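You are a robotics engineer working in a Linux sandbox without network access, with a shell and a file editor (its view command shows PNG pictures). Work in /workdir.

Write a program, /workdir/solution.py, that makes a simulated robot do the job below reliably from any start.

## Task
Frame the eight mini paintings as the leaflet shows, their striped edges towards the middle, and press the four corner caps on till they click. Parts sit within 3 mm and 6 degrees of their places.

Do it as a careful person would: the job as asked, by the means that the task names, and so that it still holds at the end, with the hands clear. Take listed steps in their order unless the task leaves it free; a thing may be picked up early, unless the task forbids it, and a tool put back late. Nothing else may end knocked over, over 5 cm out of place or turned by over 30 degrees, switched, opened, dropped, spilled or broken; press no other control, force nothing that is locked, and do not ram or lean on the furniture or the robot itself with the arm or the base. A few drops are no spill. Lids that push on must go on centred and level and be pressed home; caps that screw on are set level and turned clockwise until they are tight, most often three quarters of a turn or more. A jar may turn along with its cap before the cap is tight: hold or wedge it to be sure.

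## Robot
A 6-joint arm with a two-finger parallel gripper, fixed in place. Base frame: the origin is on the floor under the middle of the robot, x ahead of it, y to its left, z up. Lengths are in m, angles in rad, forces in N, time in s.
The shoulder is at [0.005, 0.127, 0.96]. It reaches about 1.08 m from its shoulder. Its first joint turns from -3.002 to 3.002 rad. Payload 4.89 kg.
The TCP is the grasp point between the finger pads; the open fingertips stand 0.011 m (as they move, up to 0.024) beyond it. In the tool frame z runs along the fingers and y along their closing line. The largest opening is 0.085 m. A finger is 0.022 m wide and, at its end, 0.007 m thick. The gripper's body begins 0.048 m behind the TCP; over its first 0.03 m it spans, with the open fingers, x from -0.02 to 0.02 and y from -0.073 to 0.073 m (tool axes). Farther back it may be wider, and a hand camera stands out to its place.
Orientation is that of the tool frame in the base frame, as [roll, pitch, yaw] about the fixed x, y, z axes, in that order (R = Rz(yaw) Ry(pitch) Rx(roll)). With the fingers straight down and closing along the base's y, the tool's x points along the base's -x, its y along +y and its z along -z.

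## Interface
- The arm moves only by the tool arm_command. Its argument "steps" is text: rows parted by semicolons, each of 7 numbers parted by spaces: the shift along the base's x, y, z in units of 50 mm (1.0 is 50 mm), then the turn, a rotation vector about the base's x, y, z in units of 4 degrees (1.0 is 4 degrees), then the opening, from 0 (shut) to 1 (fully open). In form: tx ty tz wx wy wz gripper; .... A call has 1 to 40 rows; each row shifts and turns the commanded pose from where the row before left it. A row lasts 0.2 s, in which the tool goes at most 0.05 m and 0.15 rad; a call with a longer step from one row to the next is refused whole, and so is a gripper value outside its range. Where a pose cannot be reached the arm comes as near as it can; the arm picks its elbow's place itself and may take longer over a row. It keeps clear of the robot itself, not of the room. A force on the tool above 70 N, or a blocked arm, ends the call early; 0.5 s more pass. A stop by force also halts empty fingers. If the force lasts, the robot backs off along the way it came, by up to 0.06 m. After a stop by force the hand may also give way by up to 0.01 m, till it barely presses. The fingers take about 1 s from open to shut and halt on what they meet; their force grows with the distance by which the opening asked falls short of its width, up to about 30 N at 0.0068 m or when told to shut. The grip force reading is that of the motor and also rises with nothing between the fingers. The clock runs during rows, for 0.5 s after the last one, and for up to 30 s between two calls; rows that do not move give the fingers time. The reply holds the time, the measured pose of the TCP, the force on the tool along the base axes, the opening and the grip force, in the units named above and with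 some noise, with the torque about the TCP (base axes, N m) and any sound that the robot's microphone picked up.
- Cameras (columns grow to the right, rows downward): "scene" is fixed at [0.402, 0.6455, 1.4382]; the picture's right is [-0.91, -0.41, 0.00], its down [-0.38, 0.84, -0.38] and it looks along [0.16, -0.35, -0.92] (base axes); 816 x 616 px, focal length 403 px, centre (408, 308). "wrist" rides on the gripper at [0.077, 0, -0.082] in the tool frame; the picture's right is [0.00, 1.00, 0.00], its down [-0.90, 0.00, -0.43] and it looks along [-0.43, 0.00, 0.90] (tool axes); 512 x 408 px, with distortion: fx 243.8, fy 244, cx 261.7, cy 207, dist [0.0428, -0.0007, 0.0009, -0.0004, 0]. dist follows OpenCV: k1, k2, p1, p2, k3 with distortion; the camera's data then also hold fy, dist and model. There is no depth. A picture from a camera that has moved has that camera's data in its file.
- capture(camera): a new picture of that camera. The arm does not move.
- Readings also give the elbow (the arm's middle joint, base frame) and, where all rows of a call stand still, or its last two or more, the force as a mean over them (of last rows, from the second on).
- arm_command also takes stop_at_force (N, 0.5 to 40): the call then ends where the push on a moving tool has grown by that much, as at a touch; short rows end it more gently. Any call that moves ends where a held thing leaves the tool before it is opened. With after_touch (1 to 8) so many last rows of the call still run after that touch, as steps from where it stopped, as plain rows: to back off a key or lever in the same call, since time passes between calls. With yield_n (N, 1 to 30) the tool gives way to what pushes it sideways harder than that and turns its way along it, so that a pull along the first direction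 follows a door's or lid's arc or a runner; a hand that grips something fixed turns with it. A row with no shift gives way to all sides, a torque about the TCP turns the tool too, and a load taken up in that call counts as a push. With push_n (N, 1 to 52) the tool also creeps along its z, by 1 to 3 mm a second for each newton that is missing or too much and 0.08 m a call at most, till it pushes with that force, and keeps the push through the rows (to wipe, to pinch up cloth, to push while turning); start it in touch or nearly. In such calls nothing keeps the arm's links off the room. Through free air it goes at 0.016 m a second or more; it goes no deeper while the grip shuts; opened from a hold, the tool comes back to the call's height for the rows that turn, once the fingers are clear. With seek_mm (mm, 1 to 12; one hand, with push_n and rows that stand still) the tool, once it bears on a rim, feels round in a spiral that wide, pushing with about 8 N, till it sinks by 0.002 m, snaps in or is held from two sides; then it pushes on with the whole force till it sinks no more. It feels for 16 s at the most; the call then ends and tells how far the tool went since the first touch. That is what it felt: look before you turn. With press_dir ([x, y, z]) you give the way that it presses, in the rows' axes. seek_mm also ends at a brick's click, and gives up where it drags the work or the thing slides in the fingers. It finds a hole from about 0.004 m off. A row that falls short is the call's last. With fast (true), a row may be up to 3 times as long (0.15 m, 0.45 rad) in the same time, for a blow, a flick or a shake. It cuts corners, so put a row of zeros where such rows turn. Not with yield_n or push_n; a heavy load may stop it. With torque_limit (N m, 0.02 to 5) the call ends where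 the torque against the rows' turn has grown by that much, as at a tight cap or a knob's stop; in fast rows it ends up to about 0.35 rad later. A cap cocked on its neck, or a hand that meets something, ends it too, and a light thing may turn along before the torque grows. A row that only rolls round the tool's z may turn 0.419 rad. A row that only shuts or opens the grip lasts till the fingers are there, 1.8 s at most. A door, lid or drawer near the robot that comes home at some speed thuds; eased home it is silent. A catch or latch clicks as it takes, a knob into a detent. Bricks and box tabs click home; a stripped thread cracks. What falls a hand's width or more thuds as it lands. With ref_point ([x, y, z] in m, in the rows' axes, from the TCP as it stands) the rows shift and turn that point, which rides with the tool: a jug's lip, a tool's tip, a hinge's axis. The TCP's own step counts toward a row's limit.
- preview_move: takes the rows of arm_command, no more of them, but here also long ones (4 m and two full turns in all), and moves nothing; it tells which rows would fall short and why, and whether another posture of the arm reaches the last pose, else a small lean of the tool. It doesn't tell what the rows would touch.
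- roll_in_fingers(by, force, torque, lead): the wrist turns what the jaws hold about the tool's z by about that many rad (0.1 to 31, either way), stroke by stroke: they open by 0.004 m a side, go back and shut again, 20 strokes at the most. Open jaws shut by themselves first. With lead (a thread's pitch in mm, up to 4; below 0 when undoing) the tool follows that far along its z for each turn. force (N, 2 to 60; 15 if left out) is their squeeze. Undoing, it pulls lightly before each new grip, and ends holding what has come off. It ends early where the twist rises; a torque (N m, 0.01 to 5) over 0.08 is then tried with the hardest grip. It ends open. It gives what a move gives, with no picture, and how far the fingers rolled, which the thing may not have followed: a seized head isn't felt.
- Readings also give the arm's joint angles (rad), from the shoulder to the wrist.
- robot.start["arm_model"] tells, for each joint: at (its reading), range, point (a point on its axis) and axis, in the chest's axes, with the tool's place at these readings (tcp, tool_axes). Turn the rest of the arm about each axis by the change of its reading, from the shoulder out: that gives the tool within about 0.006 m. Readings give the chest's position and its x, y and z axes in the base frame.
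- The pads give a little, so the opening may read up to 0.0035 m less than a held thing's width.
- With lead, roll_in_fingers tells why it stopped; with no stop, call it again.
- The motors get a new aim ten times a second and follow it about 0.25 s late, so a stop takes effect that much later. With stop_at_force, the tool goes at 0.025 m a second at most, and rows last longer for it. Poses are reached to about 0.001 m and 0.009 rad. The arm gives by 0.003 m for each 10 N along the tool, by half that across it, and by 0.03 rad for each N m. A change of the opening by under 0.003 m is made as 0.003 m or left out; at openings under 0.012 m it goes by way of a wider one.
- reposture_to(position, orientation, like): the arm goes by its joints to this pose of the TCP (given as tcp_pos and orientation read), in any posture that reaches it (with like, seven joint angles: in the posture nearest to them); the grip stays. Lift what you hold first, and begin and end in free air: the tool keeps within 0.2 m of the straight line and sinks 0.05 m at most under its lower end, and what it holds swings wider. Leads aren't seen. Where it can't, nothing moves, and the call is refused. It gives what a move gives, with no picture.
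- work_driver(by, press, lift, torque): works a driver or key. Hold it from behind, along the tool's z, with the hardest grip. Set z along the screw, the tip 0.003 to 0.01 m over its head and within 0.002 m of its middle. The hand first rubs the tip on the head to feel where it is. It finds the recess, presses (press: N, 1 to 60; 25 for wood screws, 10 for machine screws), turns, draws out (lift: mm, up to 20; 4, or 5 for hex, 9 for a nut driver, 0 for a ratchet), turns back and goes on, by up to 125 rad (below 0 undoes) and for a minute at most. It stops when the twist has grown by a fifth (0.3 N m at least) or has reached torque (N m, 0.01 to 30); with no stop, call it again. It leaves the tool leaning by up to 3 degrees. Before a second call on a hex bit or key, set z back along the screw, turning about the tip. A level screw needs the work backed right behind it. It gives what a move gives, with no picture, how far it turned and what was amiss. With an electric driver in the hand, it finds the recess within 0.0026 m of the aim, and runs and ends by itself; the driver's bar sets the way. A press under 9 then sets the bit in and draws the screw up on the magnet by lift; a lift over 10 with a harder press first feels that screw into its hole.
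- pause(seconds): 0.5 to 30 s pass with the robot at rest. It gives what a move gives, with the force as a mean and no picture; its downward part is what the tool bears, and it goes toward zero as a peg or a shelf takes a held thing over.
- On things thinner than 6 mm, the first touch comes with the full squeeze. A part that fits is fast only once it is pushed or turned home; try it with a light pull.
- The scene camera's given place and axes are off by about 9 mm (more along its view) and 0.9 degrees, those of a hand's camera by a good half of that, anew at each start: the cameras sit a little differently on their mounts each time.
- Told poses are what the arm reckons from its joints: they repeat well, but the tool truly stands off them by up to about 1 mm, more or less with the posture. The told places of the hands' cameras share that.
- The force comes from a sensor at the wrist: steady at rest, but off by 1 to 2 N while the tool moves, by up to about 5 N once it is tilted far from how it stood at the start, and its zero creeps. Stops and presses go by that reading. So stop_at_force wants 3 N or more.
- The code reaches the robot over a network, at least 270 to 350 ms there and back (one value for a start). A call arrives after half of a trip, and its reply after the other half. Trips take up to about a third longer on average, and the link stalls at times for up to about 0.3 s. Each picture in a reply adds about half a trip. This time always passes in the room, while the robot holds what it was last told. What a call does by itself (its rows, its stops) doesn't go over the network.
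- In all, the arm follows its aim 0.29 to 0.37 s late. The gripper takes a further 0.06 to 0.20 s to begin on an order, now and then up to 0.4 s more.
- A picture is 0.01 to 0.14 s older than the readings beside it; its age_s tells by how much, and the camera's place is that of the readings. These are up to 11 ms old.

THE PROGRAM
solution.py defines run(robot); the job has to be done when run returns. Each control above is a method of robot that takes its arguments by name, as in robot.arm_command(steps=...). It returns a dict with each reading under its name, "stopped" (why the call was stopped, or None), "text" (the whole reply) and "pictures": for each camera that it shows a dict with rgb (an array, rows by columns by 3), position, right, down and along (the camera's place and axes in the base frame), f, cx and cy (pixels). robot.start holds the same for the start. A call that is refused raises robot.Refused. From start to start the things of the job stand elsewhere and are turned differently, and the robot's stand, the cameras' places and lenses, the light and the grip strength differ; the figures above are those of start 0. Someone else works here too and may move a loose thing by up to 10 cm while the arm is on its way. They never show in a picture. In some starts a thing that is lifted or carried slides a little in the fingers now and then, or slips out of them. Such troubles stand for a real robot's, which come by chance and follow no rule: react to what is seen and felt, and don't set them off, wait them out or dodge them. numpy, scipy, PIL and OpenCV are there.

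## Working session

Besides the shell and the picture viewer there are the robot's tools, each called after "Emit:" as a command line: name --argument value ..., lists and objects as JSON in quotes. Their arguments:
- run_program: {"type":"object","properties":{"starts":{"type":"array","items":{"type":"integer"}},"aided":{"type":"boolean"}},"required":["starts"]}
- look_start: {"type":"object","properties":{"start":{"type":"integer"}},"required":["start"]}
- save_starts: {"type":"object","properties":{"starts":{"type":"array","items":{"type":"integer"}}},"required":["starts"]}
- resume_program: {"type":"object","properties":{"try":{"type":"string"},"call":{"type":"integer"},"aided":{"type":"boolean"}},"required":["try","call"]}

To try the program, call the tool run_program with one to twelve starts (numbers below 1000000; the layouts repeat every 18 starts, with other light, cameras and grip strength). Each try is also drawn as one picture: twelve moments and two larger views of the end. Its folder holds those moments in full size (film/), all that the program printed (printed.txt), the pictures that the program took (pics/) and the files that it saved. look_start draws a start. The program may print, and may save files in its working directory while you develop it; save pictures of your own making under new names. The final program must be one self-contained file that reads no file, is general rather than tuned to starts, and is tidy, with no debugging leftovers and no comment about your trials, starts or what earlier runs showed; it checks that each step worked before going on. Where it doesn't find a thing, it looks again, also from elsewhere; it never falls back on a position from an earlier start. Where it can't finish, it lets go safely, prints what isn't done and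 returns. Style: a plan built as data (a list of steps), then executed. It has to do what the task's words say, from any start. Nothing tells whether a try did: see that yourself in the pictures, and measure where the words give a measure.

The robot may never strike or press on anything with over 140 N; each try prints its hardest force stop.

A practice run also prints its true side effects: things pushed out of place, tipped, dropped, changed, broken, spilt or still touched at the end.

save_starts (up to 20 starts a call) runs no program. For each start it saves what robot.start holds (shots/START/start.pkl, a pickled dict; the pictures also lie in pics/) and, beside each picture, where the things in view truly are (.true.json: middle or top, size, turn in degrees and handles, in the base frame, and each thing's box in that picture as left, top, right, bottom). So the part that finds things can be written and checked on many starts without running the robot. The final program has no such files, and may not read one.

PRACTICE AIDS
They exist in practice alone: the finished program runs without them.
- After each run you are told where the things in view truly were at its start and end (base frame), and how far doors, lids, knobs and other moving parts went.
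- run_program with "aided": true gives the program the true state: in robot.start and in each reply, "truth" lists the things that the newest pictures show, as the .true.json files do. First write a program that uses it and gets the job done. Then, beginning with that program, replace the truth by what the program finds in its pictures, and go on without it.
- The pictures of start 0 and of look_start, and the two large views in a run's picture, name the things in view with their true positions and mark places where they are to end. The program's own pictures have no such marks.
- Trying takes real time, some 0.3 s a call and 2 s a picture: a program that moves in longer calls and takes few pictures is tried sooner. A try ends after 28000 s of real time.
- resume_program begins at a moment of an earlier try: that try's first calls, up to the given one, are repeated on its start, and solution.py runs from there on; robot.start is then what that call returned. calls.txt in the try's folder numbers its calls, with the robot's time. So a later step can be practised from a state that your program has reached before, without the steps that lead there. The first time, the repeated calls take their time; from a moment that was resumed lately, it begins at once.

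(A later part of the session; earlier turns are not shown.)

```bash
cd /workdir && sed -n 1,480p solution.py
```

```text
"""Frames eight mini paintings: paintings on the pads, rails on the pegs, caps pressed on.

Poses are 4 x 4 matrices in the base frame. Lengths are in metres, angles in degrees.
"""
from contextlib import suppress
from dataclasses import dataclass, field
from functools import cached_property, reduce
from itertools import product

import cv2
import numpy as np
from numpy.linalg import inv, norm
from scipy.spatial.transform import Rotation

MM = 0.001
UP = np.array([0.0, 0.0, 1.0])


class Trouble(Exception):
    """A step did not work out; the message says why, and a lost part was last at the given pose."""

    def __init__(self, message, lost_at=None):
        super().__init__(message)
        self.lost_at = lost_at


class Blocked(Trouble):
    """Something kept the fingers from closing round a part."""


class Missing(Exception):
    """A thing was not found, even after looking again from elsewhere."""


# ---------------------------------------------------------------- geometry

def pose(axes=np.eye(3), place=(0, 0, 0)):
    matrix = np.eye(4)
    matrix[:3, :3], matrix[:3, 3] = axes, place
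    return matrix


def shift(x=0.0, y=0.0, z=0.0):
    return pose(place=(x, y, z))


def nudge(step):
    """The pose for a shift and a rotation vector (rad), six numbers in all."""
    return pose(cv2.Rodrigues(np.array(step[3:6], float))[0], step[:3])


def as_step(matrix):
    return np.r_[matrix[:3, 3], Rotation.from_matrix(matrix[:3, :3]).as_rotvec()]


def turn(axis, degrees):
    step = np.zeros(6)
    step[3 + "xyz".index(axis)] = np.radians(degrees)
    return nudge(step)


def apply(matrix, points):
    """The points moved by a pose, or by each of a stack of poses."""
    places = matrix[:3, 3] if matrix.ndim == 2 else matrix[:, None, :3, 3]
    return np.asarray(points) @ matrix[..., :3, :3].swapaxes(-1, -2) + places


def unit(vector):
    return vector / np.maximum(norm(vector, axis=-1, keepdims=True), 1e-12)


def heading(vector):
    return np.degrees(np.arctan2(vector[1], vector[0]))


def wrap(degrees, period=360):
    return (degrees + period / 2) % period - period / 2


def level(place, yaw):
    return shift(*place) @ turn("z", yaw)


def box(xs, ys, zs):
    """Corners of a box whose limits are given in millimetres."""
    return np.array(list(product(xs, ys, zs)), float) * MM


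def rings(profile, count=16):
    """Corners of a round body from (radius, height) pairs in millimetres."""
    angles = np.arange(count) * 2 * np.pi / count
    return np.array([(r * np.cos(a), r * np.sin(a), z) for r, z in profile for a in angles]) * MM


# ---------------------------------------------------------------- the robot's shape and reach

WIDEST = 0.085
DOWN = turn("y", 180)
FIRST_AXIS = np.array([0.06, 0.0, 0.96])
HAND_LENGTH, WRIST_LENGTH, WRIST_OFFSET = 0.242, 0.100, 0.134
SHORTEST_STRETCH, LONGEST_STRETCH, WIDEST_ROLL = 0.17, 0.806, 170


def tip_depth(opening):
    """How far the fingertips stand beyond the TCP."""
    return np.interp(opening, np.linspace(0, WIDEST, 6), [24.0, 24.2, 23.2, 20.6, 16.9, 10.8]) * MM


def hand_outline(opening):
    """Convex solids, in the tool frame, that cover what the wrist camera sees of the hand."""
    half, tip = opening / 2 / MM, tip_depth(opening) / MM
    knuckle = box((-17, 17), (half + 3, half + 24), (tip - 64, tip - 50))
    finger = [box((-11, 11), (half, half + 7.5), (tip - 38, tip)),
              np.vstack([box((-8, 8), (half + 4, half + 14), (tip - 5,)),
                         box((-13, 13), (half + 1, half + 21), (tip - 52, tip - 40))]),
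              np.vstack([knuckle, box((-18, 18), (14, 66), (-90, -72))])]
    return finger + [s * [1, -1, 1] for s in finger] + [box((-30, 32), (-38, 38), (-85, -64))]


def finger_probes(opening):
    """Points on the ends and the backs of the fingers, in the tool frame."""
    half, tip = opening / 2 / MM, tip_depth(opening) / MM
    finger = np.vstack([box((-11, 0, 11), (half + 1, half + 7), (tip,)),
                        box((-8, 0, 8), (half + 14,), (tip - 6,)),
                        box((0,), (half + 18,), (tip - 24, tip - 38))])
    return np.vstack([finger, finger * [1, -1, 1]])


BODY_PROBES = np.vstack([box((-20, 20), (-73, -40, 40, 73), (-48, -78)),
                         box((60, 96), (-22, 0, 22), (-73, -100)),
                         rings([(45, -95), (50, -140), (55, -190), (60, -242)], 8)])


def wrist_axes(place, along):
    """The axes of the fourth and fifth joint for a tool at this place that points this way."""
    outer = place - HAND_LENGTH * along - FIRST_AXIS
    bearing = np.arctan2(outer[1], outer[0]) - np.arcsin(min(WRIST_OFFSET / np.hypot(*outer[:2]), 1))
    sin, cos = np.sin(bearing), np.cos(bearing)
    fifth = np.array([-along[2] * cos, -along[2] * sin, along[0] * cos + along[1] * sin])
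    return np.array([-sin, cos, 0.0]), fifth / norm(fifth)


def roll_of(tool):
    """The angle of the last joint."""
    fifth = wrist_axes(tool[:3, 3], tool[:3, 2])[1]
    return np.degrees(np.arctan2(fifth @ tool[:3, 1], -fifth @ tool[:3, 0]))


def tool_at(place, along, roll):
    fifth = wrist_axes(place, along)[1]
    return pose(np.column_stack([-fifth, np.cross(fifth, along), along]), place) @ turn("z", roll)


def pressing_pose(place):
    """The tool upright, with its shut fingertips on a place."""
    return tool_at(place + tip_depth(0) * UP, -UP, 0)


def wrist_joints(tool):
    """The middles of the wrist's joints, from the hand towards the elbow."""
    fourth, fifth = wrist_axes(tool[:3, 3], tool[:3, 2])
    return tool[:3, 3] - np.cumsum([HAND_LENGTH * tool[:3, 2], WRIST_LENGTH * fifth, WRIST_OFFSET * fourth], 0)


def reachable(tool):
    stretch = norm(wrist_joints(tool)[2] - FIRST_AXIS)
    return SHORTEST_STRETCH < stretch < LONGEST_STRETCH and abs(roll_of(tool)) < WIDEST_ROLL


def body_probes(tool):
    """Points on the gripper's body, the camera and the underside of the wrist."""
    return np.vstack([apply(tool, BODY_PROBES), wrist_joints(tool) - 0.08 * UP])


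def between(start, end, share):
    """A pose on a way on which the last joint turns evenly and the arm is never overstretched."""
    blend = start + share * (end - start)
    tool = tool_at(blend[:3, 3], unit(blend[:3, 2]), roll_of(start) + share * (roll_of(end) - roll_of(start)))
    arm = wrist_joints(tool)[2] - FIRST_AXIS
    excess = norm(arm) - np.clip(norm(arm), SHORTEST_STRETCH, LONGEST_STRETCH + 0.004)
    return shift(*-excess * unit(arm * [1, 1, 0])) @ tool


# ---------------------------------------------------------------- pictures

# Hue from, hue to, saturation from, saturation to; after balancing on the black board.
COLOURS = {
    "blue": (212, 240, 0.3, 1), "teal": (165, 195, 0.25, 1), "green": (90, 130, 0.25, 1),
    "yellow": (46, 68, 0.45, 1), "purple": (258, 290, 0.2, 1), "pink": (295, 343, 0.09, 1),
    "red": (347, 369, 0.35, 1), "orange": (24, 40, 0.5, 1), "navy": (205, 250, 0.16, 1),
    "rail": (12, 30, 0.2, 0.6), "copper": (10, 29, 0.45, 1), "wood": (30, 48, 0.22, 0.5),
    "grey": (0, 360, 0, 0.17),
}
PAINTS = ("blue", "teal", "green", "yellow", "purple", "pink", "red", "orange")
PART_COLOURS = PAINTS + ("navy", "rail", "copper")


@dataclass
class Eye:
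    """What is known of a camera beyond its own data."""
    fix: np.ndarray = field(default_factory=lambda: np.eye(4))
    mount: np.ndarray = None
    zoom: float = 1.0
    balance: np.ndarray = field(default_factory=lambda: np.ones(3, np.float32))


@dataclass
class Gaze:
    """How to look at a place: from how far, and at what angles from the tool's z the camera has it."""
    distance: float
    ahead: float = 12
    aside: float = 0
    yaw: float = 0
    bank: float = 0


def sample(image, pixels, mode=cv2.INTER_LINEAR):
    grid = np.clip(pixels, -9, 9999).astype(np.float32).reshape(-1, pixels.shape[-2], 2)
    values = cv2.remap(image, grid, None, mode, borderMode=cv2.BORDER_REPLICATE)
    return values.reshape(pixels.shape[:-1] + image.shape[2:])


class View:
    """One picture with its camera."""

    def __init__(self, picture, eye, opening=None):
        axes = np.column_stack([picture["right"], picture["down"], picture["along"]])
        self.told = pose(Rotation.from_matrix(axes).as_matrix(), picture["position"])
        self.eye, self.opening, self.masks = eye, opening, {}
        self.rgb = cv2.GaussianBlur(np.asarray(picture["rgb"], np.float32), (0, 0), 0.7)
        self.shape = self.rgb.shape[:2]
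        self.focal = np.array([picture["f"], picture.get("fy", picture["f"])])
        self.centre = np.array([picture["cx"], picture["cy"]]) - 0.5
        self.lens = np.array(picture.get("dist", np.zeros(5)), float)

    @property
    def camera(self):
        return self.told @ self.eye.fix

    @property
    def tool(self):
        return self.told @ inv(self.eye.mount)

    def distort(self, flat):
        k1, k2, p1, p2, k3 = self.lens
        x, y = flat[..., 0], flat[..., 1]
        r = np.minimum(x * x + y * y, 6.0)
        gain = 1 + r * (k1 + r * (k2 + r * k3))
        return np.stack([x * gain + 2 * p1 * x * y + p2 * (r + 2 * x * x),
                         y * gain + 2 * p2 * x * y + p1 * (r + 2 * y * y)], -1)

    def flatten(self, points):
        camera = self.camera
        local = (np.asarray(points) - camera[:3, 3]) @ camera[:3, :3]
        return local[..., :2] / np.maximum(local[..., 2:], 0.01)

    def project(self, points):
        return self.distort(self.flatten(points)) * self.focal * self.eye.zoom + self.centre

    def rays(self, pixels):
        goal = (np.asarray(pixels, float) - self.centre) / (self.focal * self.eye.zoom)
        flat = goal.copy()
        for _ in range(8):
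            flat += goal - self.distort(flat)
        return np.concatenate([flat, np.ones_like(flat[..., :1])], -1) @ self.camera[:3, :3].T

    def ground(self, pixels, height):
        """Where the pixels' rays meet a level plane."""
        rays, origin = self.rays(pixels), self.camera[:3, 3]
        return origin + rays * (height - origin[2]) / np.minimum(rays[..., 2:], -0.05)

    def cover(self, solids, grow=0):
        """Mask of the pixels that these convex solids cover."""
        mask = np.zeros(self.shape, np.uint8)
        for corners in solids:
            pixels = np.round(np.clip(self.project(corners), -4000, 4000) * 16).astype(np.int32)
            cv2.fillConvexPoly(mask, cv2.convexHull(pixels), 1, shift=4)
        if grow:
            kernel = np.ones((2 * abs(grow) + 1,) * 2, np.uint8)
            mask = (cv2.dilate if grow > 0 else cv2.erode)(mask, kernel)
        return mask

    def open_area(self, margin):
        """Mask of the pixels that the hand does not hide."""
        mask = np.zeros(self.shape, np.uint8)
        mask[5:-3, 3:-3] = 1
        if self.opening is not None:
            tool = self.tool
            mask[self.cover([apply(tool, s) for s in hand_outline(self.opening)], margin) > 0] = 0
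        return mask

    @cached_property
    def clear(self):
        return self.open_area(2)

    @property
    def hsv(self):
        balanced = np.minimum(self.rgb * self.eye.balance, 252 * self.eye.balance.min())
        return cv2.cvtColor(balanced / 255, cv2.COLOR_RGB2HSV)

    @cached_property
    def redness(self):
        return self.rgb @ (self.eye.balance * np.float32([1, -1.15, 0]))

    def shows(self, *colours):
        """An image that is 1 where the picture has one of these colours and 0 elsewhere."""
        if colours not in self.masks:
            hue, saturation, _ = cv2.split(self.hsv)
            mask = np.zeros(self.shape, bool)
            for first, last, palest, richest in (COLOURS[name] for name in colours):
                mask |= ((hue - first) % 360 <= last - first) & (saturation >= palest) & (saturation <= richest)
            self.masks[colours] = mask * self.clear
        return cv2.GaussianBlur(self.masks[colours].astype(np.float32), (0, 0), 0.8)

    def read(self, image, points):
        return sample(image, self.project(points))

    def sees(self, points):
        return sample(self.clear, self.project(points), cv2.INTER_NEAREST) > 0


# ---------------------------------------------------------------- fitting outlines

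@dataclass
class Edges:
    """Points on a model's edges, their normals in a picture and where the picture has them."""
    view: View
    points: np.ndarray
    normals: np.ndarray
    found: np.ndarray = None
    sought: int = 0

    def only(self, keep):
        return Edges(self.view, self.points[keep], self.normals[keep])

    def misses(self, at):
        return ((self.view.project(apply(at, self.points)) - self.found) * self.normals).sum(1)


def along_lines(view, at, starts, ends, spacing):
    """Edge points on model lines; the normals point to the left of each line in the picture."""
    a, b = view.project(apply(at, starts)), view.project(apply(at, ends))
    lengths = np.minimum(norm(b - a, axis=1), 800) + 1e-9
    total = np.cumsum(lengths)
    marks = np.arange(min(spacing, total[-1]) / 2, total[-1], spacing)
    line = np.searchsorted(total, marks)
    ways = (ends - starts)[line]
    points = ends[line] - ways * ((total[line] - marks) / lengths[line])[:, None]
    tangents = unit(view.project(apply(at, points + ways * 1e-3)) - view.project(apply(at, points)))
    return Edges(view, points, tangents[:, ::-1] * [1, -1])


def outline(view, at, solids, spacing=3.0):
    """Edge points on the outline of convex solids that together make one thing."""
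    hulls = []
    for corners in solids:
        pixels = (view.flatten(apply(at, corners)) * view.focal).astype(np.float32)
        order = cv2.convexHull(pixels, returnPoints=False)[:, 0]
        hulls.append((corners[order], pixels[order]))
    pieces = []
    for corners, own in hulls:
        edges = along_lines(view, at, corners, np.roll(corners, -1, 0), spacing)
        beside = view.flatten(apply(at, edges.points)) * view.focal + edges.normals / 2
        keep = np.ones(len(beside), bool)
        for _, other in hulls:
            if other is not own:
                side = (np.roll(other, -1, 0) - other)[:, ::-1] * [1, -1]
                keep &= (((beside[:, None] - other) * side).sum(2) > 0).any(1)
        pieces.append(edges.only(keep))
    return joined(pieces)


def box_edges(view, at, corners, spacing=3.0):
    """Edge points on every edge of a box that faces the camera."""
    eye = apply(inv(at), view.camera[:3, 3])
    facing = (eye - corners) * (corners - corners.mean(0)) > 0
    pairs = np.array([(k, k + bit) for axis, bit in enumerate((4, 2, 1)) for k in range(8)
                      if not k & bit and np.delete(facing[k], axis).any()])
    return along_lines(view, at, corners[pairs[:, 0]], corners[pairs[:, 1]], spacing)


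def joined(pieces):
    return Edges(pieces[0].view, np.vstack([e.points for e in pieces]),
                 np.vstack([e.normals for e in pieces]))


def within(edges, at, mask):
    if not len(edges.points):
        return edges
    return edges.only(sample(mask, edges.view.project(apply(at, edges.points)), cv2.INTER_NEAREST) > 0)


def search(edges, at, image, reach, least):
    """Finds each edge along its normal: a fall in a grey image, any change in a colour one."""
    if not len(edges.points):
        return Edges(edges.view, edges.points, edges.normals, np.zeros((0, 2)))
    pixels = edges.view.project(apply(at, edges.points))
    offsets = np.arange(-reach - 1, reach + 1.01, 0.5)
    lines = pixels[:, None] + offsets[:, None] * edges.normals[:, None]
    aside = edges.normals[:, None, ::-1] * [1, -1]
    profile = sum(sample(image, lines + k * aside, cv2.INTER_CUBIC) for k in (-1, 0, 1)) / 3
    fall = profile[:, :-2] - profile[:, 2:]
    fall = norm(fall, axis=2) if fall.ndim == 3 else fall
    before, here, after = fall[:, :-2], fall[:, 1:-1], fall[:, 2:]
    offsets = offsets[2:-2]
    merit = here * ((here >= before) & (here >= after) & (here > least))
    best = np.argmax(merit * np.exp(-0.5 * (offsets / reach) ** 2), 1)
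    pick = np.arange(len(best)), best
    bend = np.minimum(before[pick] - 2 * here[pick] + after[pick], -1e-9)
    offset = offsets[best] + 0.25 * (before[pick] - after[pick]) / bend
    found, keep = pixels + offset[:, None] * edges.normals, merit[pick] > 0
    return Edges(edges.view, edges.points[keep], edges.normals[keep], found[keep], len(keep))


def agreement(seen, at):
    """About the share of the edge points sought that the pictures have within a pixel."""
    return sum(np.exp(-0.5 * edges.misses(at) ** 2).sum() for edges in seen) / max(sum(e.sought for e in seen), 12)


def minimise(misses, start, spread, scale, rounds=3):
    """Robust Gauss-Newton steps; spread is how far each unknown may lie from zero."""
    x, spread = np.array(start, float), np.array(spread, float)
    free = np.flatnonzero(spread)
    for _ in range(rounds):
        base = misses(x)
        slopes = np.column_stack([(misses(x + 1e-5 * np.eye(len(x))[k]) - base) / 1e-5 for k in free])
        step = np.zeros(len(free))
        for _ in range(4):
            weighted = slopes.T / (1 + ((base + slopes @ step) / scale) ** 2)
            step = -np.linalg.solve(weighted @ slopes + np.diag(spread[free] ** -2.0),
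                                    weighted @ base + x[free] / spread[free] ** 2)
        x[free] += step
    return x


def fit(find_edges, guess, spread, reaches):
    """Moves a pose till the edges that find_edges(pose, reach) gives lie on the model."""
    x = np.zeros(6)
    for reach in reaches:
        seen = find_edges(guess @ nudge(x), reach)

        def misses(step):
            at = guess @ nudge(step)
            return np.concatenate([edges.misses(at) for edges in seen])

        x = minimise(misses, x, spread, 0.1 + reach / 4, 2)
    return guess @ nudge(x)


# ---------------------------------------------------------------- the table from above

class Map:
    """Pictures laid onto a level grid round a place; its rows run along x."""

    def __init__(self, views, middle, half, cell=0.002):
        self.views, self.middle, self.half, self.cell = views, middle, half, cell
        xs, ys = (m + np.arange(-h, h + cell / 2, cell) for m, h in zip(middle, half))
        self.points = np.stack(np.meshgrid(xs, ys, [middle[2]], indexing="ij"), -1)[:, :, 0]
        self.pixels = [view.project(self.points).astype(np.float32) for view in views]
        self.weights = [sample(view.clear, pixels, cv2.INTER_NEAREST)
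                        * unit(self.points - view.camera[:3, 3])[..., 2].astype(np.float32) ** 4
                        for view, pixels in zip(views, self.pixels)]

    def raised(self, height):
        return Map(self.views, self.middle + height * UP, self.half, self.cell)

    def blend(self, image_of):
        total = sum(sample(image_of(view), pixels) * weight
                    for view, pixels, weight in zip(self.views, self.pixels, self.weights))
        return (total / (sum(self.weights) + 1e-30)).astype(np.float32)

    def shows(self, *colours, without=(), instead=0.0):
        """The share of the pictures that have these colours; some solids are painted over."""
        return self.blend(lambda view: np.where(view.cover(without, 2), np.float32(instead), view.shows(*colours)))

    def stencil(self, half, yaw=0):
        """The x and y, in millimetres, of a square of cells in a frame that is turned by yaw."""
        span = np.arange(-int(half / self.cell), int(half / self.cell) + 1) * self.cell / MM
        local = np.stack(np.meshgrid(span, span, indexing="ij"), -1) @ turn("z", yaw)[:2, :2]
        return local[..., 0], local[..., 1]
```

```bash
cd /workdir && sed -n 481,960p solution.py
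```

```text
    def cells(self, points):
        return ((points[..., :2] - self.points[0, 0, :2]) / self.cell)[..., ::-1]

    def read(self, layer, points):
        return sample(layer, self.cells(points))

    def peaks(self, scores, yaws, least, apart):
        """Poses where the score, given for each yaw, is higher than all round; the best first."""
        best, found = reduce(np.maximum, scores), []
        while best.max() > least and len(found) < 8:
            cell = np.unravel_index(best.argmax(), best.shape)
            found.append(level(self.points[cell], yaws[np.argmax([score[cell] for score in scores])]))
            best[(abs(apply(inv(found[-1]), self.points))[..., :2] < apart).all(2)] = -np.inf
        return found


def mean_over(layer, inside, around, penalty):
    """For each cell, the layer's mean over one stencil less a multiple of that over another."""
    kernel = inside / inside.sum() - penalty * around / around.sum()
    return cv2.filter2D(layer, -1, kernel.astype(np.float32), borderType=cv2.BORDER_CONSTANT)


def crossing(origins, rays):
    """The point nearest to several rays, and how far the worst of them passes by it."""
    across = [np.eye(3) - np.outer(ray, ray) for ray in unit(np.array(rays))]
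    point = np.linalg.lstsq(sum(across), sum(a @ o for a, o in zip(across, origins)), rcond=None)[0]
    return point, max(norm(a @ (point - o)) for a, o in zip(across, origins))


# ---------------------------------------------------------------- the loose parts
# A part's frame lies in its middle, with z up as it sits in the finished picture frame.

LEVEL = [0.005] * 3 + [0, 0, 0.1]
LOOSE = [0.005] * 3 + [0.1] * 3


@dataclass
class Fit:
    """A pose and the share of the model's edges that the pictures bear out."""
    at: np.ndarray
    share: float


def best_fit(fits, favourite=None, bonus=0.04):
    best = max(fits, key=lambda f: f.share)
    return favourite if favourite and favourite.share + bonus > best.share else best


class Kind:
    """What the parts of one kind look like and how they are handled."""
    name: str
    size: np.ndarray
    solids: list            # convex pieces of the part
    colours: tuple
    turns: tuple            # turns about its z that leave it the same
    offsets: dict           # how far from its middle it may be gripped, with the cost of each
    spare_offsets = {}      # further ones, good enough to move it into the open
    bite: float             # how far below its top the fingertips go
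    carry: float            # how far above the mat it is carried
    entry: float            # how far above its seat it meets the pad or the pegs
    convincing = 0.6        # the share of its edges that the pictures have to bear out
    guided = 0.0068         # from this far above its seat the pad or the pegs guide it
    caught_poses = ()       # how it may hang in its seat and yet look much as if it sat
    top_edges = np.zeros((0, 2, 3))     # the two ends of each edge that stands out once it is fitted
    tipping = "y", 75       # the tool axis and the angle by which it is tipped onto another face

    def placed(self, at):
        return [apply(at, solid) for solid in self.solids]

    def probes(self):
        x, y, z = self.size / 2 / MM
        return box(np.linspace(-x, x, int(x / 12) + 2), np.linspace(-y, y, int(y / 12) + 2), (-z, z))

    def facing(self, at):
        """The tool's yaw for close-up pictures."""
        return heading(at[:3, 3] - FIRST_AXIS)

    def right_way(self, views, at):
        """Whether the part at a pose has the right face up, where its outline does not tell."""
        return True

    def fitted(self, views, guess, spread, reaches, hidden=()):
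        masks = [view.clear * (1 - view.cover(hidden, 1)) for view in views]

        def edges(at, reach):
            return [e for view, mask in zip(views, masks) for e in self.edges(view, at, reach, mask)]

        at = fit(edges, guess, spread, reaches)
        return Fit(at, agreement(edges(at, 2), at))

    def levelled(self, views, rough):
        """The rough pose moved to the height at which the pictures agree best on the part's colour."""
        def accord(at):
            area = Map(views, at[:3, 3], [min(self.size[0], 0.04) + 0.012] * 2)
            share = area.shows(*self.colours)
            return (share ** 2).sum() / (share.sum() + 1) - 0.5 * abs(at[2, 3] - rough[2, 3])

        sight = rough[:3, 3] - np.mean([view.camera[:3, 3] for view in views], 0)
        return max((shift(*sight / sight[2] * rise * MM) @ rough for rise in range(-12, 46, 3)), key=accord)

    @cached_property
    def skin(self):
        """Evenly spread points on the faces of a box round the part, and their normals."""
        counts = np.ceil(self.size / 0.007).astype(int)
        cells = ((np.array(list(np.ndindex(*counts))) + 0.5) / counts - 0.5) * self.size
        normals = np.vstack([np.eye(3), -np.eye(3)])
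        faces = [np.unique(cells * (1 - abs(normal)) + normal * self.size / 2, axis=0) for normal in normals]
        return np.vstack(faces), np.repeat(normals, [len(face) for face in faces], 0)

    def evidence(self, view, poses):
        """For each pose and each point of the skin, how much the picture speaks for or against it."""
        return view.read(1.7 * view.shows(*self.colours) - np.float32(0.7) * view.clear, apply(poses, self.skin[0]))

    def by_silhouette(self, views, poses):
        """A random search from some poses for the ten whose visible faces best cover the part's colour."""
        def cover(tries):
            return sum((self.evidence(view, tries) * np.maximum(
                unit((inv(tries) @ view.camera)[:, :3, 3]) @ self.skin[1].T, 0)).sum(1) for view in views)

        chance, poses = np.random.default_rng(0), np.array(poses)
        spread = np.r_[[0.005] * 3, [0.01 / np.delete(self.size, axis).max() for axis in range(3)]]
        for count in np.geomspace(150, 10, 15).round().astype(int):
            steps = chance.normal(0, spread * (count / 150) ** 0.5, (max(600 // len(poses), 1), 6))
            tries = poses[:, None] @ np.array([np.eye(4), *map(nudge, steps)])
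            covers = cover(tries.reshape(-1, 4, 4)).reshape(len(poses), -1)
            poses = tries[np.arange(len(poses)), covers.argmax(1)][np.argsort(-covers.max(1))[:count]]
        return poses


class Painting(Kind):
    """Its stripes run along the edge at -x."""
    size = np.array([51, 51, 16]) * MM
    solids = [box((-25.4, 25.4), (-25.4, 25.4), (-8, 8))]
    top_edges = box((-14, 25.4), (-25.4, 25.4), (8,))[[[0, 2], [2, 3], [3, 1]]]
    turns, offsets, tipping = (0,), {0: 0, -0.012: 3, 0.012: 3}, ("y", 82)
    bite, carry, entry = 0.013, 0.04, 0.0105
    gazes = Gaze(0.19, ahead=2, aside=-22), Gaze(0.19, ahead=8, aside=20), Gaze(0.19, ahead=27, aside=-8)

    def __init__(self, colour):
        self.colours, self.name = (colour,), f"{colour} painting"

    def spot(self, area, without):
        """By its paint; where glare has washed that out, by a navy band with no other paint beside it."""
        radius = np.hypot(*area.stencil(0.056))
        inside, around = np.maximum(27 - radius, 0), abs(radius - 48) < 7
        by_paint = mean_over(area.shows(*self.colours, without=without), inside, around, 1.0)
        others = mean_over(area.shows(*(p for p in PAINTS if p not in self.colours)), radius < 45, around, 0)
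        by_band = mean_over(area.shows("navy", without=without), inside, around, 2.0) - 3 * np.maximum(others - 0.09, 0)
        return area.peaks([np.maximum(by_paint, by_band + 0.18)], [0], 0.25, 0.05)

    def stripe_match(self, view, poses):
        """From 0 to 2.5: how well the picture has the colour field, white line and navy band at each pose."""
        def read(image, xs):
            return view.read(image, apply(poses, box(xs, np.linspace(-23, 23, 9), (8,))))

        pale = view.rgb.min(2)
        copper, white, navy = (read(pale, [x]) for x in (-10, -14, -20))
        line = np.clip((white - np.maximum(copper, navy)) / (white + 10), -0.1, 0.25).mean(1) * 4
        paint = read(view.shows(*self.colours), np.linspace(-4, 23, 6)).mean(1)
        return line + paint + read(view.shows("navy", "grey"), (-19, -23)).mean(1) / 2

    def right_way(self, views, at):
        return max(self.stripe_match(view, at[None])[0] for view in views) > 1.5

    def edges(self, view, at, reach, mask):
        return [search(within(box_edges(view, at, self.solids[0]), at, mask), at, view.rgb, reach, 5)]

    def evidence(self, view, poses):
        x, _, z = self.skin[0].T / MM
        bands = view.read(view.shows("navy"), apply(poses, self.skin[0])) * (x < -15)
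        paint = super().evidence(view, poses)
        return np.where((z > 7) & (x < -8), bands - 0.6 * paint - 0.25, paint)

    def by_stripes(self, views, rough):
        """The level pose at which the pictures best show the stripes."""
        shifts = np.array([shift(x * MM, y * MM, -0.005) for x in range(-19, 24, 2) for y in range(-12, 13, 3)])
        poses = np.vstack([level(rough[:3, 3], yaw) @ shifts for yaw in range(0, 360, 6)])
        match = np.array([self.stripe_match(view, poses) for view in views])
        clearest, best = np.unravel_index(match.argmax(), match.shape)
        sight = unit((poses[best] - views[clearest].camera)[:3, 3])
        poses = np.array([shift(*sight * depth * MM) @ poses[best] @ shift(y=y * MM)
                          for depth in range(-16, 17, 2) for y in range(-4, 5)])
        return poses[sum(self.stripe_match(view, poses) for view in views).argmax()]

    def colour_at(self, views, at):
        """The paint at a pose, judged by its richest pixels, since glare pales and shifts it."""
        def amount(colour):
            return sum((view.shows(colour) * weight).sum() for view, weight in zip(views, weights))

        painted = apply(at, box((-6, 25), (-25, 25), (-8, 8)))
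        weights = [view.cover([painted], -1) * view.hsv[..., 1] ** 3 for view in views]
        return max(PAINTS + ("wood", "rail"), key=amount)

    def measure(self, views, rough, expected):
        """Stripes that do not show are taken to face down or, on a painting that stands, as expected."""
        guess = self.by_stripes(views, rough)
        found = best_fit(self.fitted(views, shift(z=z) @ guess, LEVEL, (6, 4, 3, 2, 2)) for z in (0, -0.004, 0.004))
        if found.share < 0.88:
            tilted = [found.at @ turn("z", way) @ turn("x", 13) @ turn("z", -way) for way in range(0, 360, 45)]
            tumbled = self.by_silhouette(views, [
                level(rough[:3, 3], way) @ turn("y", tilt) @ turn("z", twist)
                for way, tilt, twist in product(range(0, 360, 40), (0, 20, 40, 90, 150, 180), range(0, 360, 30))])
            found = best_fit([self.fitted(views, at, LOOSE, (6, 4, 3, 2, 2)) for at in (*tilted, *tumbled)], found)
        poses = np.array([found.at @ turn("x", a) @ turn("z", b) for a in (0, 180) for b in range(0, 360, 90)])
        facing = np.array([poses[:, :3, 2] @ unit((view.camera - found.at)[:3, 3]) for view in views])
        match = (np.array([self.stripe_match(view, poses) for view in views]) * (facing > 0.15)).max(0)
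        unseen = poses[:, :2, 2] @ expected[:2, 2] - facing.max(0)
        at = poses[(match if match.max() > 1.6 else unseen).argmax()]
        return Fit(at, found.share * (self.colour_at(views, at) in self.colours))


class Rail(Kind):
    """It runs along x and ends in two tongues of half its height, each with a hole."""
    colours, turns, tipping = ("rail",), (0, 180), ("x", 52)
    bite, carry, convincing = 0.016, 0.055, 0.65

    def __init__(self, name, length, tongue, guided, offsets, spare_offsets):
        self.name, self.size, self.tongue = name, np.array([length, 20, 20]) * MM, tongue
        self.offsets, self.spare_offsets = offsets, spare_offsets
        self.end, self.entry, self.guided = length / 2, (18 - tongue[0]) * MM, guided
        self.caught_poses = [nudge([0, 0, 0.005, 0, side * 10 / (length - 20), 0]) for side in (1, -1)]
        self.solids = [box((-self.end, self.end), (-10, 10), tongue),
                       box((20.5 - self.end, self.end - 20.5), (-10, 10), (-tongue[1], -tongue[0]))]
        self.top_edges = box((22 - self.end, self.end - 22), (-10, 10), (10,))[[[0, 2], [1, 3]]]
        distance = 0.15 + length * MM / 4
        self.gazes = Gaze(distance, ahead=-6), Gaze(distance, ahead=13), Gaze(distance + 0.01, ahead=30)

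    def facing(self, at):
        outward = super().facing(at)
        return outward + wrap(heading(at[:3, 0]) + 90 - outward, 180)

    def spot(self, area, without):
        brown, yaws, scores = area.shows("rail", without=without), range(-90, 90, 3), []
        for yaw in yaws:
            x, y = map(abs, area.stencil(self.end * MM + 0.03, yaw))
            inside = np.clip(self.end + 2 - x, 0, 4) * np.clip(14 - y, 0, 8)
            around = (x < self.end) * (abs(y - 23) < 4) + 6 * (abs(x - self.end - 9) < 6) * (y < 10)
            scores.append(mean_over(brown, inside, around, 1.0))
        return area.peaks(scores, yaws, 0.4, (self.size[0] - 0.02, 0.018))

    def edges(self, view, at, reach, mask):
        rim = within(outline(view, at, self.solids, 2.0), at, mask)
        ends = abs(rim.points[:, 0]) > (self.end - 28) * MM
        found = [search(rim.only(ends | (np.arange(len(ends)) % 6 == 0)), at, view.rgb, reach, 4)]
        eye = apply(inv(at), view.camera[:3, 3])
        for side, (face, radius, outward) in product((1, -1), zip(self.tongue, (4.8, 3.3), (-1, 1))):
            hole = rings([(radius, face)]) + (side * (self.end - 10) * MM, 0, 0)
            if outward * unit(eye - hole[0])[2] > 0.3:
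                ring = within(outline(view, at, [hole], 1.0), at, mask)
                found.append(search(ring, at, -view.rgb[..., 0], reach, 3))
        return found

    def measure(self, views, rough, _expected):
        """Its share is pulled down by the worse end, since one end fits a rail of the other length too."""
        found = best_fit(self.fitted(views, rough @ shift(x), LEVEL, (7, 4, 3, 2, 2)) for x in (0, -0.008, 0.008))
        if found.share < 0.88:
            found = best_fit([self.fitted(views, found.at @ turn("x", roll), LOOSE, (8, 5, 3, 2, 2))
                              for roll in range(0, 360, 30)], found)
        if found.share < 0.8:
            leaning = [rough @ shift(x) @ turn("y", pitch) @ turn("x", roll)
                       for x, pitch, roll in product((-0.02, 0, 0.02), range(-20, 21, 5), (0, 30, 60))]
            found = best_fit([self.fitted(views, at @ turn("x", roll), LOOSE, (8, 5, 3, 2, 2))
                              for at in self.by_silhouette(views, leaning)[:3] for roll in range(0, 360, 45)], found)
        halves = [apply(found.at, box((0, side * (self.end + 10)), (-15, 15), (-15, 15))) for side in (1, -1)]
        ends = [self.fitted(views, found.at, LOOSE, (), [hidden]).share for hidden in halves]
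        return Fit(found.at, (found.share + min(ends)) / 2)


class Cap(Kind):
    """A copper cylinder with a shallow dome on top and a hole below."""
    name, colours, turns = "corner cap", ("copper",), range(0, 360, 15)
    size = np.array([17, 17, 15]) * MM
    solids = [rings([(8.45, -7.5), (8.45, 5.6), (7.4, 6.7), (4, 7.5)], 24)]
    offsets = {0: 0, -0.004: 2, 0.004: 2, -0.008: 4, 0.008: 4}
    bite, carry, entry, guided, convincing = 0.0125, 0.028, 0.008, 0.0042, 0.55
    gazes = Gaze(0.17, ahead=0, aside=-22), Gaze(0.17, ahead=8, aside=24), Gaze(0.18, ahead=30, aside=-4)

    def spot(self, area, without):
        radius = np.hypot(*area.stencil(0.026))
        copper = area.shows("copper", without=without)
        return area.peaks([mean_over(copper, np.clip(11 - radius, 0, 4), abs(radius - 19) < 4, 2.5)], [0], 0.2, 0.014)

    def edges(self, view, at, reach, mask):
        return [search(within(outline(view, at, self.solids, 1.5), at, mask), at, view.redness, reach, 4)]

    def hole_contrast(self, views, at):
        """How much darker than its rim the middle of the lower end is, where a picture has that end."""
        contrasts = []
        for view in views:
            if at[:3, 2] @ unit((at - view.camera)[:3, 3]) > 0.35:
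                hole, rim = (np.median(view.read(view.rgb, apply(at, rings([(r, -7.5)])))[:, 0]) for r in (1.6, 6.3))
                contrasts.append(1 - hole / (rim + 1))
        return np.median(contrasts) - 0.2 if contrasts else 0.0

    def measure(self, views, rough, _expected):
        fits = [self.fitted(views, rough, [0.005] * 3 + [0] * 3, (6, 4, 3, 2))]
        lying = [fits[0].at @ turn("z", yaw) @ turn("y", 90) for yaw in range(0, 180, 30)]
        fits += [self.fitted(views, at, [0.005] * 3 + [0.3, 0, 0], (4, 3, 2, 2)) for at in lying]
        found = best_fit(fits)
        if found.share < 0.8:
            found = best_fit([self.fitted(views, f.at, [0.005] * 3 + [0.5, 0.5, 0], (3, 3, 2, 2)) for f in fits],
                             found, 0.1)
        ends = [self.fitted(views, found.at @ turn("x", a), [0.005] * 3 + [0] * 3, (2, 2)) for a in (0, 180)]
        return max(ends, key=lambda f: f.share + self.hole_contrast(views, f.at))


LONG_RAIL = Rail("long rail", 320, (-10, 0), Kind.guided, {-0.063: 0, -0.08: 6}, {0: 0, -0.125: 5})
SHORT_RAIL = Rail("short rail", 188, (0, 10), 0.0125, {0: 0, -0.025: 3, -0.05: 8}, {0.04: 8, -0.065: 6})
CAP = Cap()


# ---------------------------------------------------------------- the backing board
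# Its frame lies in the middle of its underside, x away from the robot and y to the left.

MAT_HEIGHT, MAT_THICKNESS = 0.75, 0.009
BOARD_TOP, RAIL_TOP, PEG_TOP = 0.018, 0.038, 0.046
PITCH, PEG_X, PEG_Y = 0.066, 0.084, 0.150
LANE_X, LANE_Y = 0.145, 0.215
PAD_PLACES = [(row * PITCH, column * PITCH, 0) for row in (0.5, -0.5) for column in (1.5, 0.5, -0.5, -1.5)]
PEG_PLACES = [(a * PEG_X, b * PEG_Y, 0) for a in (1, -1) for b in (1, -1)]
PLATE = box((-94, 94), (-160, 160), (0, 18))
PADS = [np.vstack([box((-15, 15), (-15, 15), (18, 24)), box((-12.7, 12.7), (-12.7, 12.7), (28.2,))]) + place
        for place in PAD_PLACES]


def peg(place, foot):
    return rings([(3, foot / MM), (3, 44.5), (2.3, 46)]) + place


def spot_board(view, height):
    """The board's rough pose from its eight bright squares on black, or None."""
    area = Map([view], (0.62, 0.25, height + 0.028), (0.5, 0.8), cell=0.005)
    bright = area.blend(lambda v: np.minimum(v.rgb.max(2) + np.ptp(v.rgb, axis=2), 220))
    yaws, scores = range(-90, 90, 3), []
    for yaw in yaws:
        local = np.stack(area.stencil(0.16, yaw), -1) * MM
        from_pad = abs(local[:, :, None] - np.array(PAD_PLACES)[:, :2]).max(3).min(2)
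        pads, gaps = from_pad < 0.014, (from_pad > 0.028) & (abs(local) < (0.072, 0.138)).all(2)
        mean, square = (mean_over(layer, pads | gaps, gaps, 0) for layer in (bright, bright ** 2))
        scores.append(mean_over(bright, pads, gaps, 1) / np.sqrt(np.maximum(square - mean ** 2, 100)) / 2)
    return next((shift(z=-0.028) @ at for at in area.peaks(scores, yaws, 0.68, 0.3)), None)


def one_pad_off(at):
    """A rough pose and its neighbours, which look the same where a picture has only part of the board."""
    return [at @ shift(y=k * PITCH) for k in (0, 1, -1)]


@dataclass(eq=False)
class Seat:
    """Where on the board a part belongs."""
    name: str
    kind: Kind
    at: np.ndarray


class Board:
    """The board and the parts that have been put on it."""

    def __init__(self, at):
        self.at, self.filled = at, []

    def pose_of(self, seat):
        return self.at @ seat.at

    def parts(self, colours=None):
        return [solid for seat in self.filled if colours in (None, seat.kind.colours)
                for solid in seat.kind.placed(self.pose_of(seat))]

    def holds(self, kind, at):
        return any(seat.kind is kind and norm((self.pose_of(seat) - at)[:3, 3]) < 0.008 for seat in self.filled)

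    def approach(self, seat, start):
        """Places by which a part comes near its seat, ending where the camera has the pad or the pegs in view.

        A cap goes round the outside, since it could not be got out of the gaps between the paintings.
        """
        (x, y, _), goal = apply(inv(self.at), start), seat.at[:3, 3]
        lane = np.sign(goal[1]) * LANE_Y
        way = [(LANE_X, -lane, goal[2]), (LANE_X, lane, goal[2]), (goal[0], lane, goal[2])]
        if isinstance(seat.kind, Rail):
            way = [goal - 0.025 * unit(goal * [1, 1, 0])]
        elif seat.kind is not CAP or self.lies_under(start, 0.01):
            way = [goal]
        elif y / lane > 0.8:
            way = way[2:]
        elif x > LANE_X:
            way = way[1:]
        return apply(self.at, np.array(way) * [1, 1, 0])

    def lies_under(self, points, margin):
        return (abs(apply(inv(self.at), points)) < PLATE.max(0) + margin)[..., :2].all(-1)

    def skyline(self, points):
        """How high the board with its parts and pegs stands at or near each point."""
        x, y, _ = abs(apply(inv(self.at), points)).T
        tops = [solid[:, 2].max() - self.at[2, 3] for solid in self.parts()] + [PADS[0][:, 2].max()]
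        return np.where(np.hypot(x - PEG_X, y - PEG_Y) < 0.025, max(PEG_TOP, *tops),
                        self.lies_under(points, 0.02) * min(max(tops), RAIL_TOP))

    def top_at(self, place):
        """The height up to which parts cover a place on the board."""
        solids = [apply(inv(self.at), solid) for solid in self.parts()]
        return max([BOARD_TOP] + [s[:, 2].max() for s in solids if (s.min(0) < place)[:2].all()
                                  and (s.max(0) > place)[:2].all()])

    def solids(self):
        return [apply(self.at, s) for s in [PLATE, *PADS, *(peg(p, BOARD_TOP) for p in PEG_PLACES)]] + self.parts()

    def edge_finder(self, view, hidden=(), margin=4):
        """A function that finds the edges of the bare pads, the pegs, the parts' tops and the rim for a pose."""
        free = view.open_area(margin) * (1 - view.cover([*hidden, *self.parts(CAP.colours)], margin))
        bare = free * (1 - view.cover(self.parts(), 2))
        pads = [pad for pad, place in zip(PADS, PAD_PLACES) if self.top_at(place) == BOARD_TOP]
        pegs = [peg(place, self.top_at(place)) for place in PEG_PLACES if self.top_at(place) < PEG_TOP]
        rails = [apply(s.at, solid) for s in self.filled if isinstance(s.kind, Rail) for solid in s.kind.solids]
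        lines = np.array([line for seat in self.filled for line in apply(seat.at, seat.kind.top_edges)])
        red = view.rgb[..., 0].copy()

        def edges(at, reach):
            found = [search(within(outline(view, at, [pad]), at, bare), at, red, reach, 5) for pad in pads]
            found += [search(within(outline(view, at, [p], 1.5), at, free), at, red, min(reach, 5), 5) for p in pegs]
            rims = [outline(view, at, [PLATE * [0.997, 0.998, 1]] + rails, 8.0)]
            if len(lines):
                rims.append(along_lines(view, at, lines[:, 0], lines[:, 1], 6.0))
            return found + [search(within(joined(rims), at, free), at, view.rgb, reach, 4)]

        return edges

    def fitted(self, views, guess, hidden=(), reaches=(4, 3, 2, 2)):
        """The board's pose; edges that would be lost by a shift along x or along y count twice in its share."""
        finders = [self.edge_finder(view, hidden) for view in views]

        def edges(at, reach):
            return [found for finder in finders for found in finder(at, reach)]

        at = fit(edges, guess, [0.003, 0.003, 0, 0, 0, 0.02], reaches)
        here, *beside = (agreement(edges(p, 2), p) for p in (at, at @ shift(x=0.007), at @ shift(y=0.007)))
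        return Fit(at, 2 * here - max(beside))

    def calibrate(self, views):
        """Finds the wrist camera's true seat together with the board's pose; tells whether that worked."""
        eye, guess, seen = views[0].eye, self.at, []
        for view in views:
            finder, rough = self.edge_finder(view, margin=25), spot_board(view, guess[2, 3])
            nearby = [] if rough is None else [at for at in one_pad_off(rough) if norm((at - guess)[:3, 3]) < 0.03]
            rough = (nearby + [guess])[0]
            seen += finder(fit(finder, rough, [0.02] * 3 + [0.03] * 3, (10, 8, 5, 3)), 2)

        def misses(x):
            eye.fix, eye.zoom, self.at = nudge(x[:6]), 1 + x[12], guess @ nudge(x[6:12])
            return np.concatenate([edges.misses(self.at) for edges in seen])

        spread = [0.02] * 3 + [0.03] * 3 + [0.1] * 3 + [0, 0, 0.2, 0.001]
        best = minimise(misses, minimise(misses, np.zeros(13), spread, 20.0), spread, 0.5)
        worked = np.sum(abs(misses(best)) < 1.0) > 0.6 * sum(edges.sought for edges in seen)
        if not worked:
            eye.fix, eye.zoom = np.eye(4), 1.0
        return worked

    def balance_colours(self, views):
        """Sets the camera's white balance so that the bare board is neutral."""
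        spots = apply(self.at, [(x, y, BOARD_TOP) for x in (-0.072, 0.072) for y in np.arange(-0.1, 0.1, 0.002)])
        black = np.vstack([view.read(view.rgb, spots)[view.sees(spots)] for view in views])
        views[0].eye.balance = np.median(black.mean(1, keepdims=True) / (black + 1e-3), 0).astype(np.float32)


# ---------------------------------------------------------------- moving the arm

class Arm:
    """Commands the robot and keeps its latest readings."""

    def __init__(self, robot):
        self.robot, self.eye, self.clicks = robot, Eye(), 0
        self.held, self.in_hand = None, np.eye(4)
        self.note(robot.start)
        self.opening = min(self.width, WIDEST)
        self.eye.mount = inv(self.tool) @ self.look().told
```

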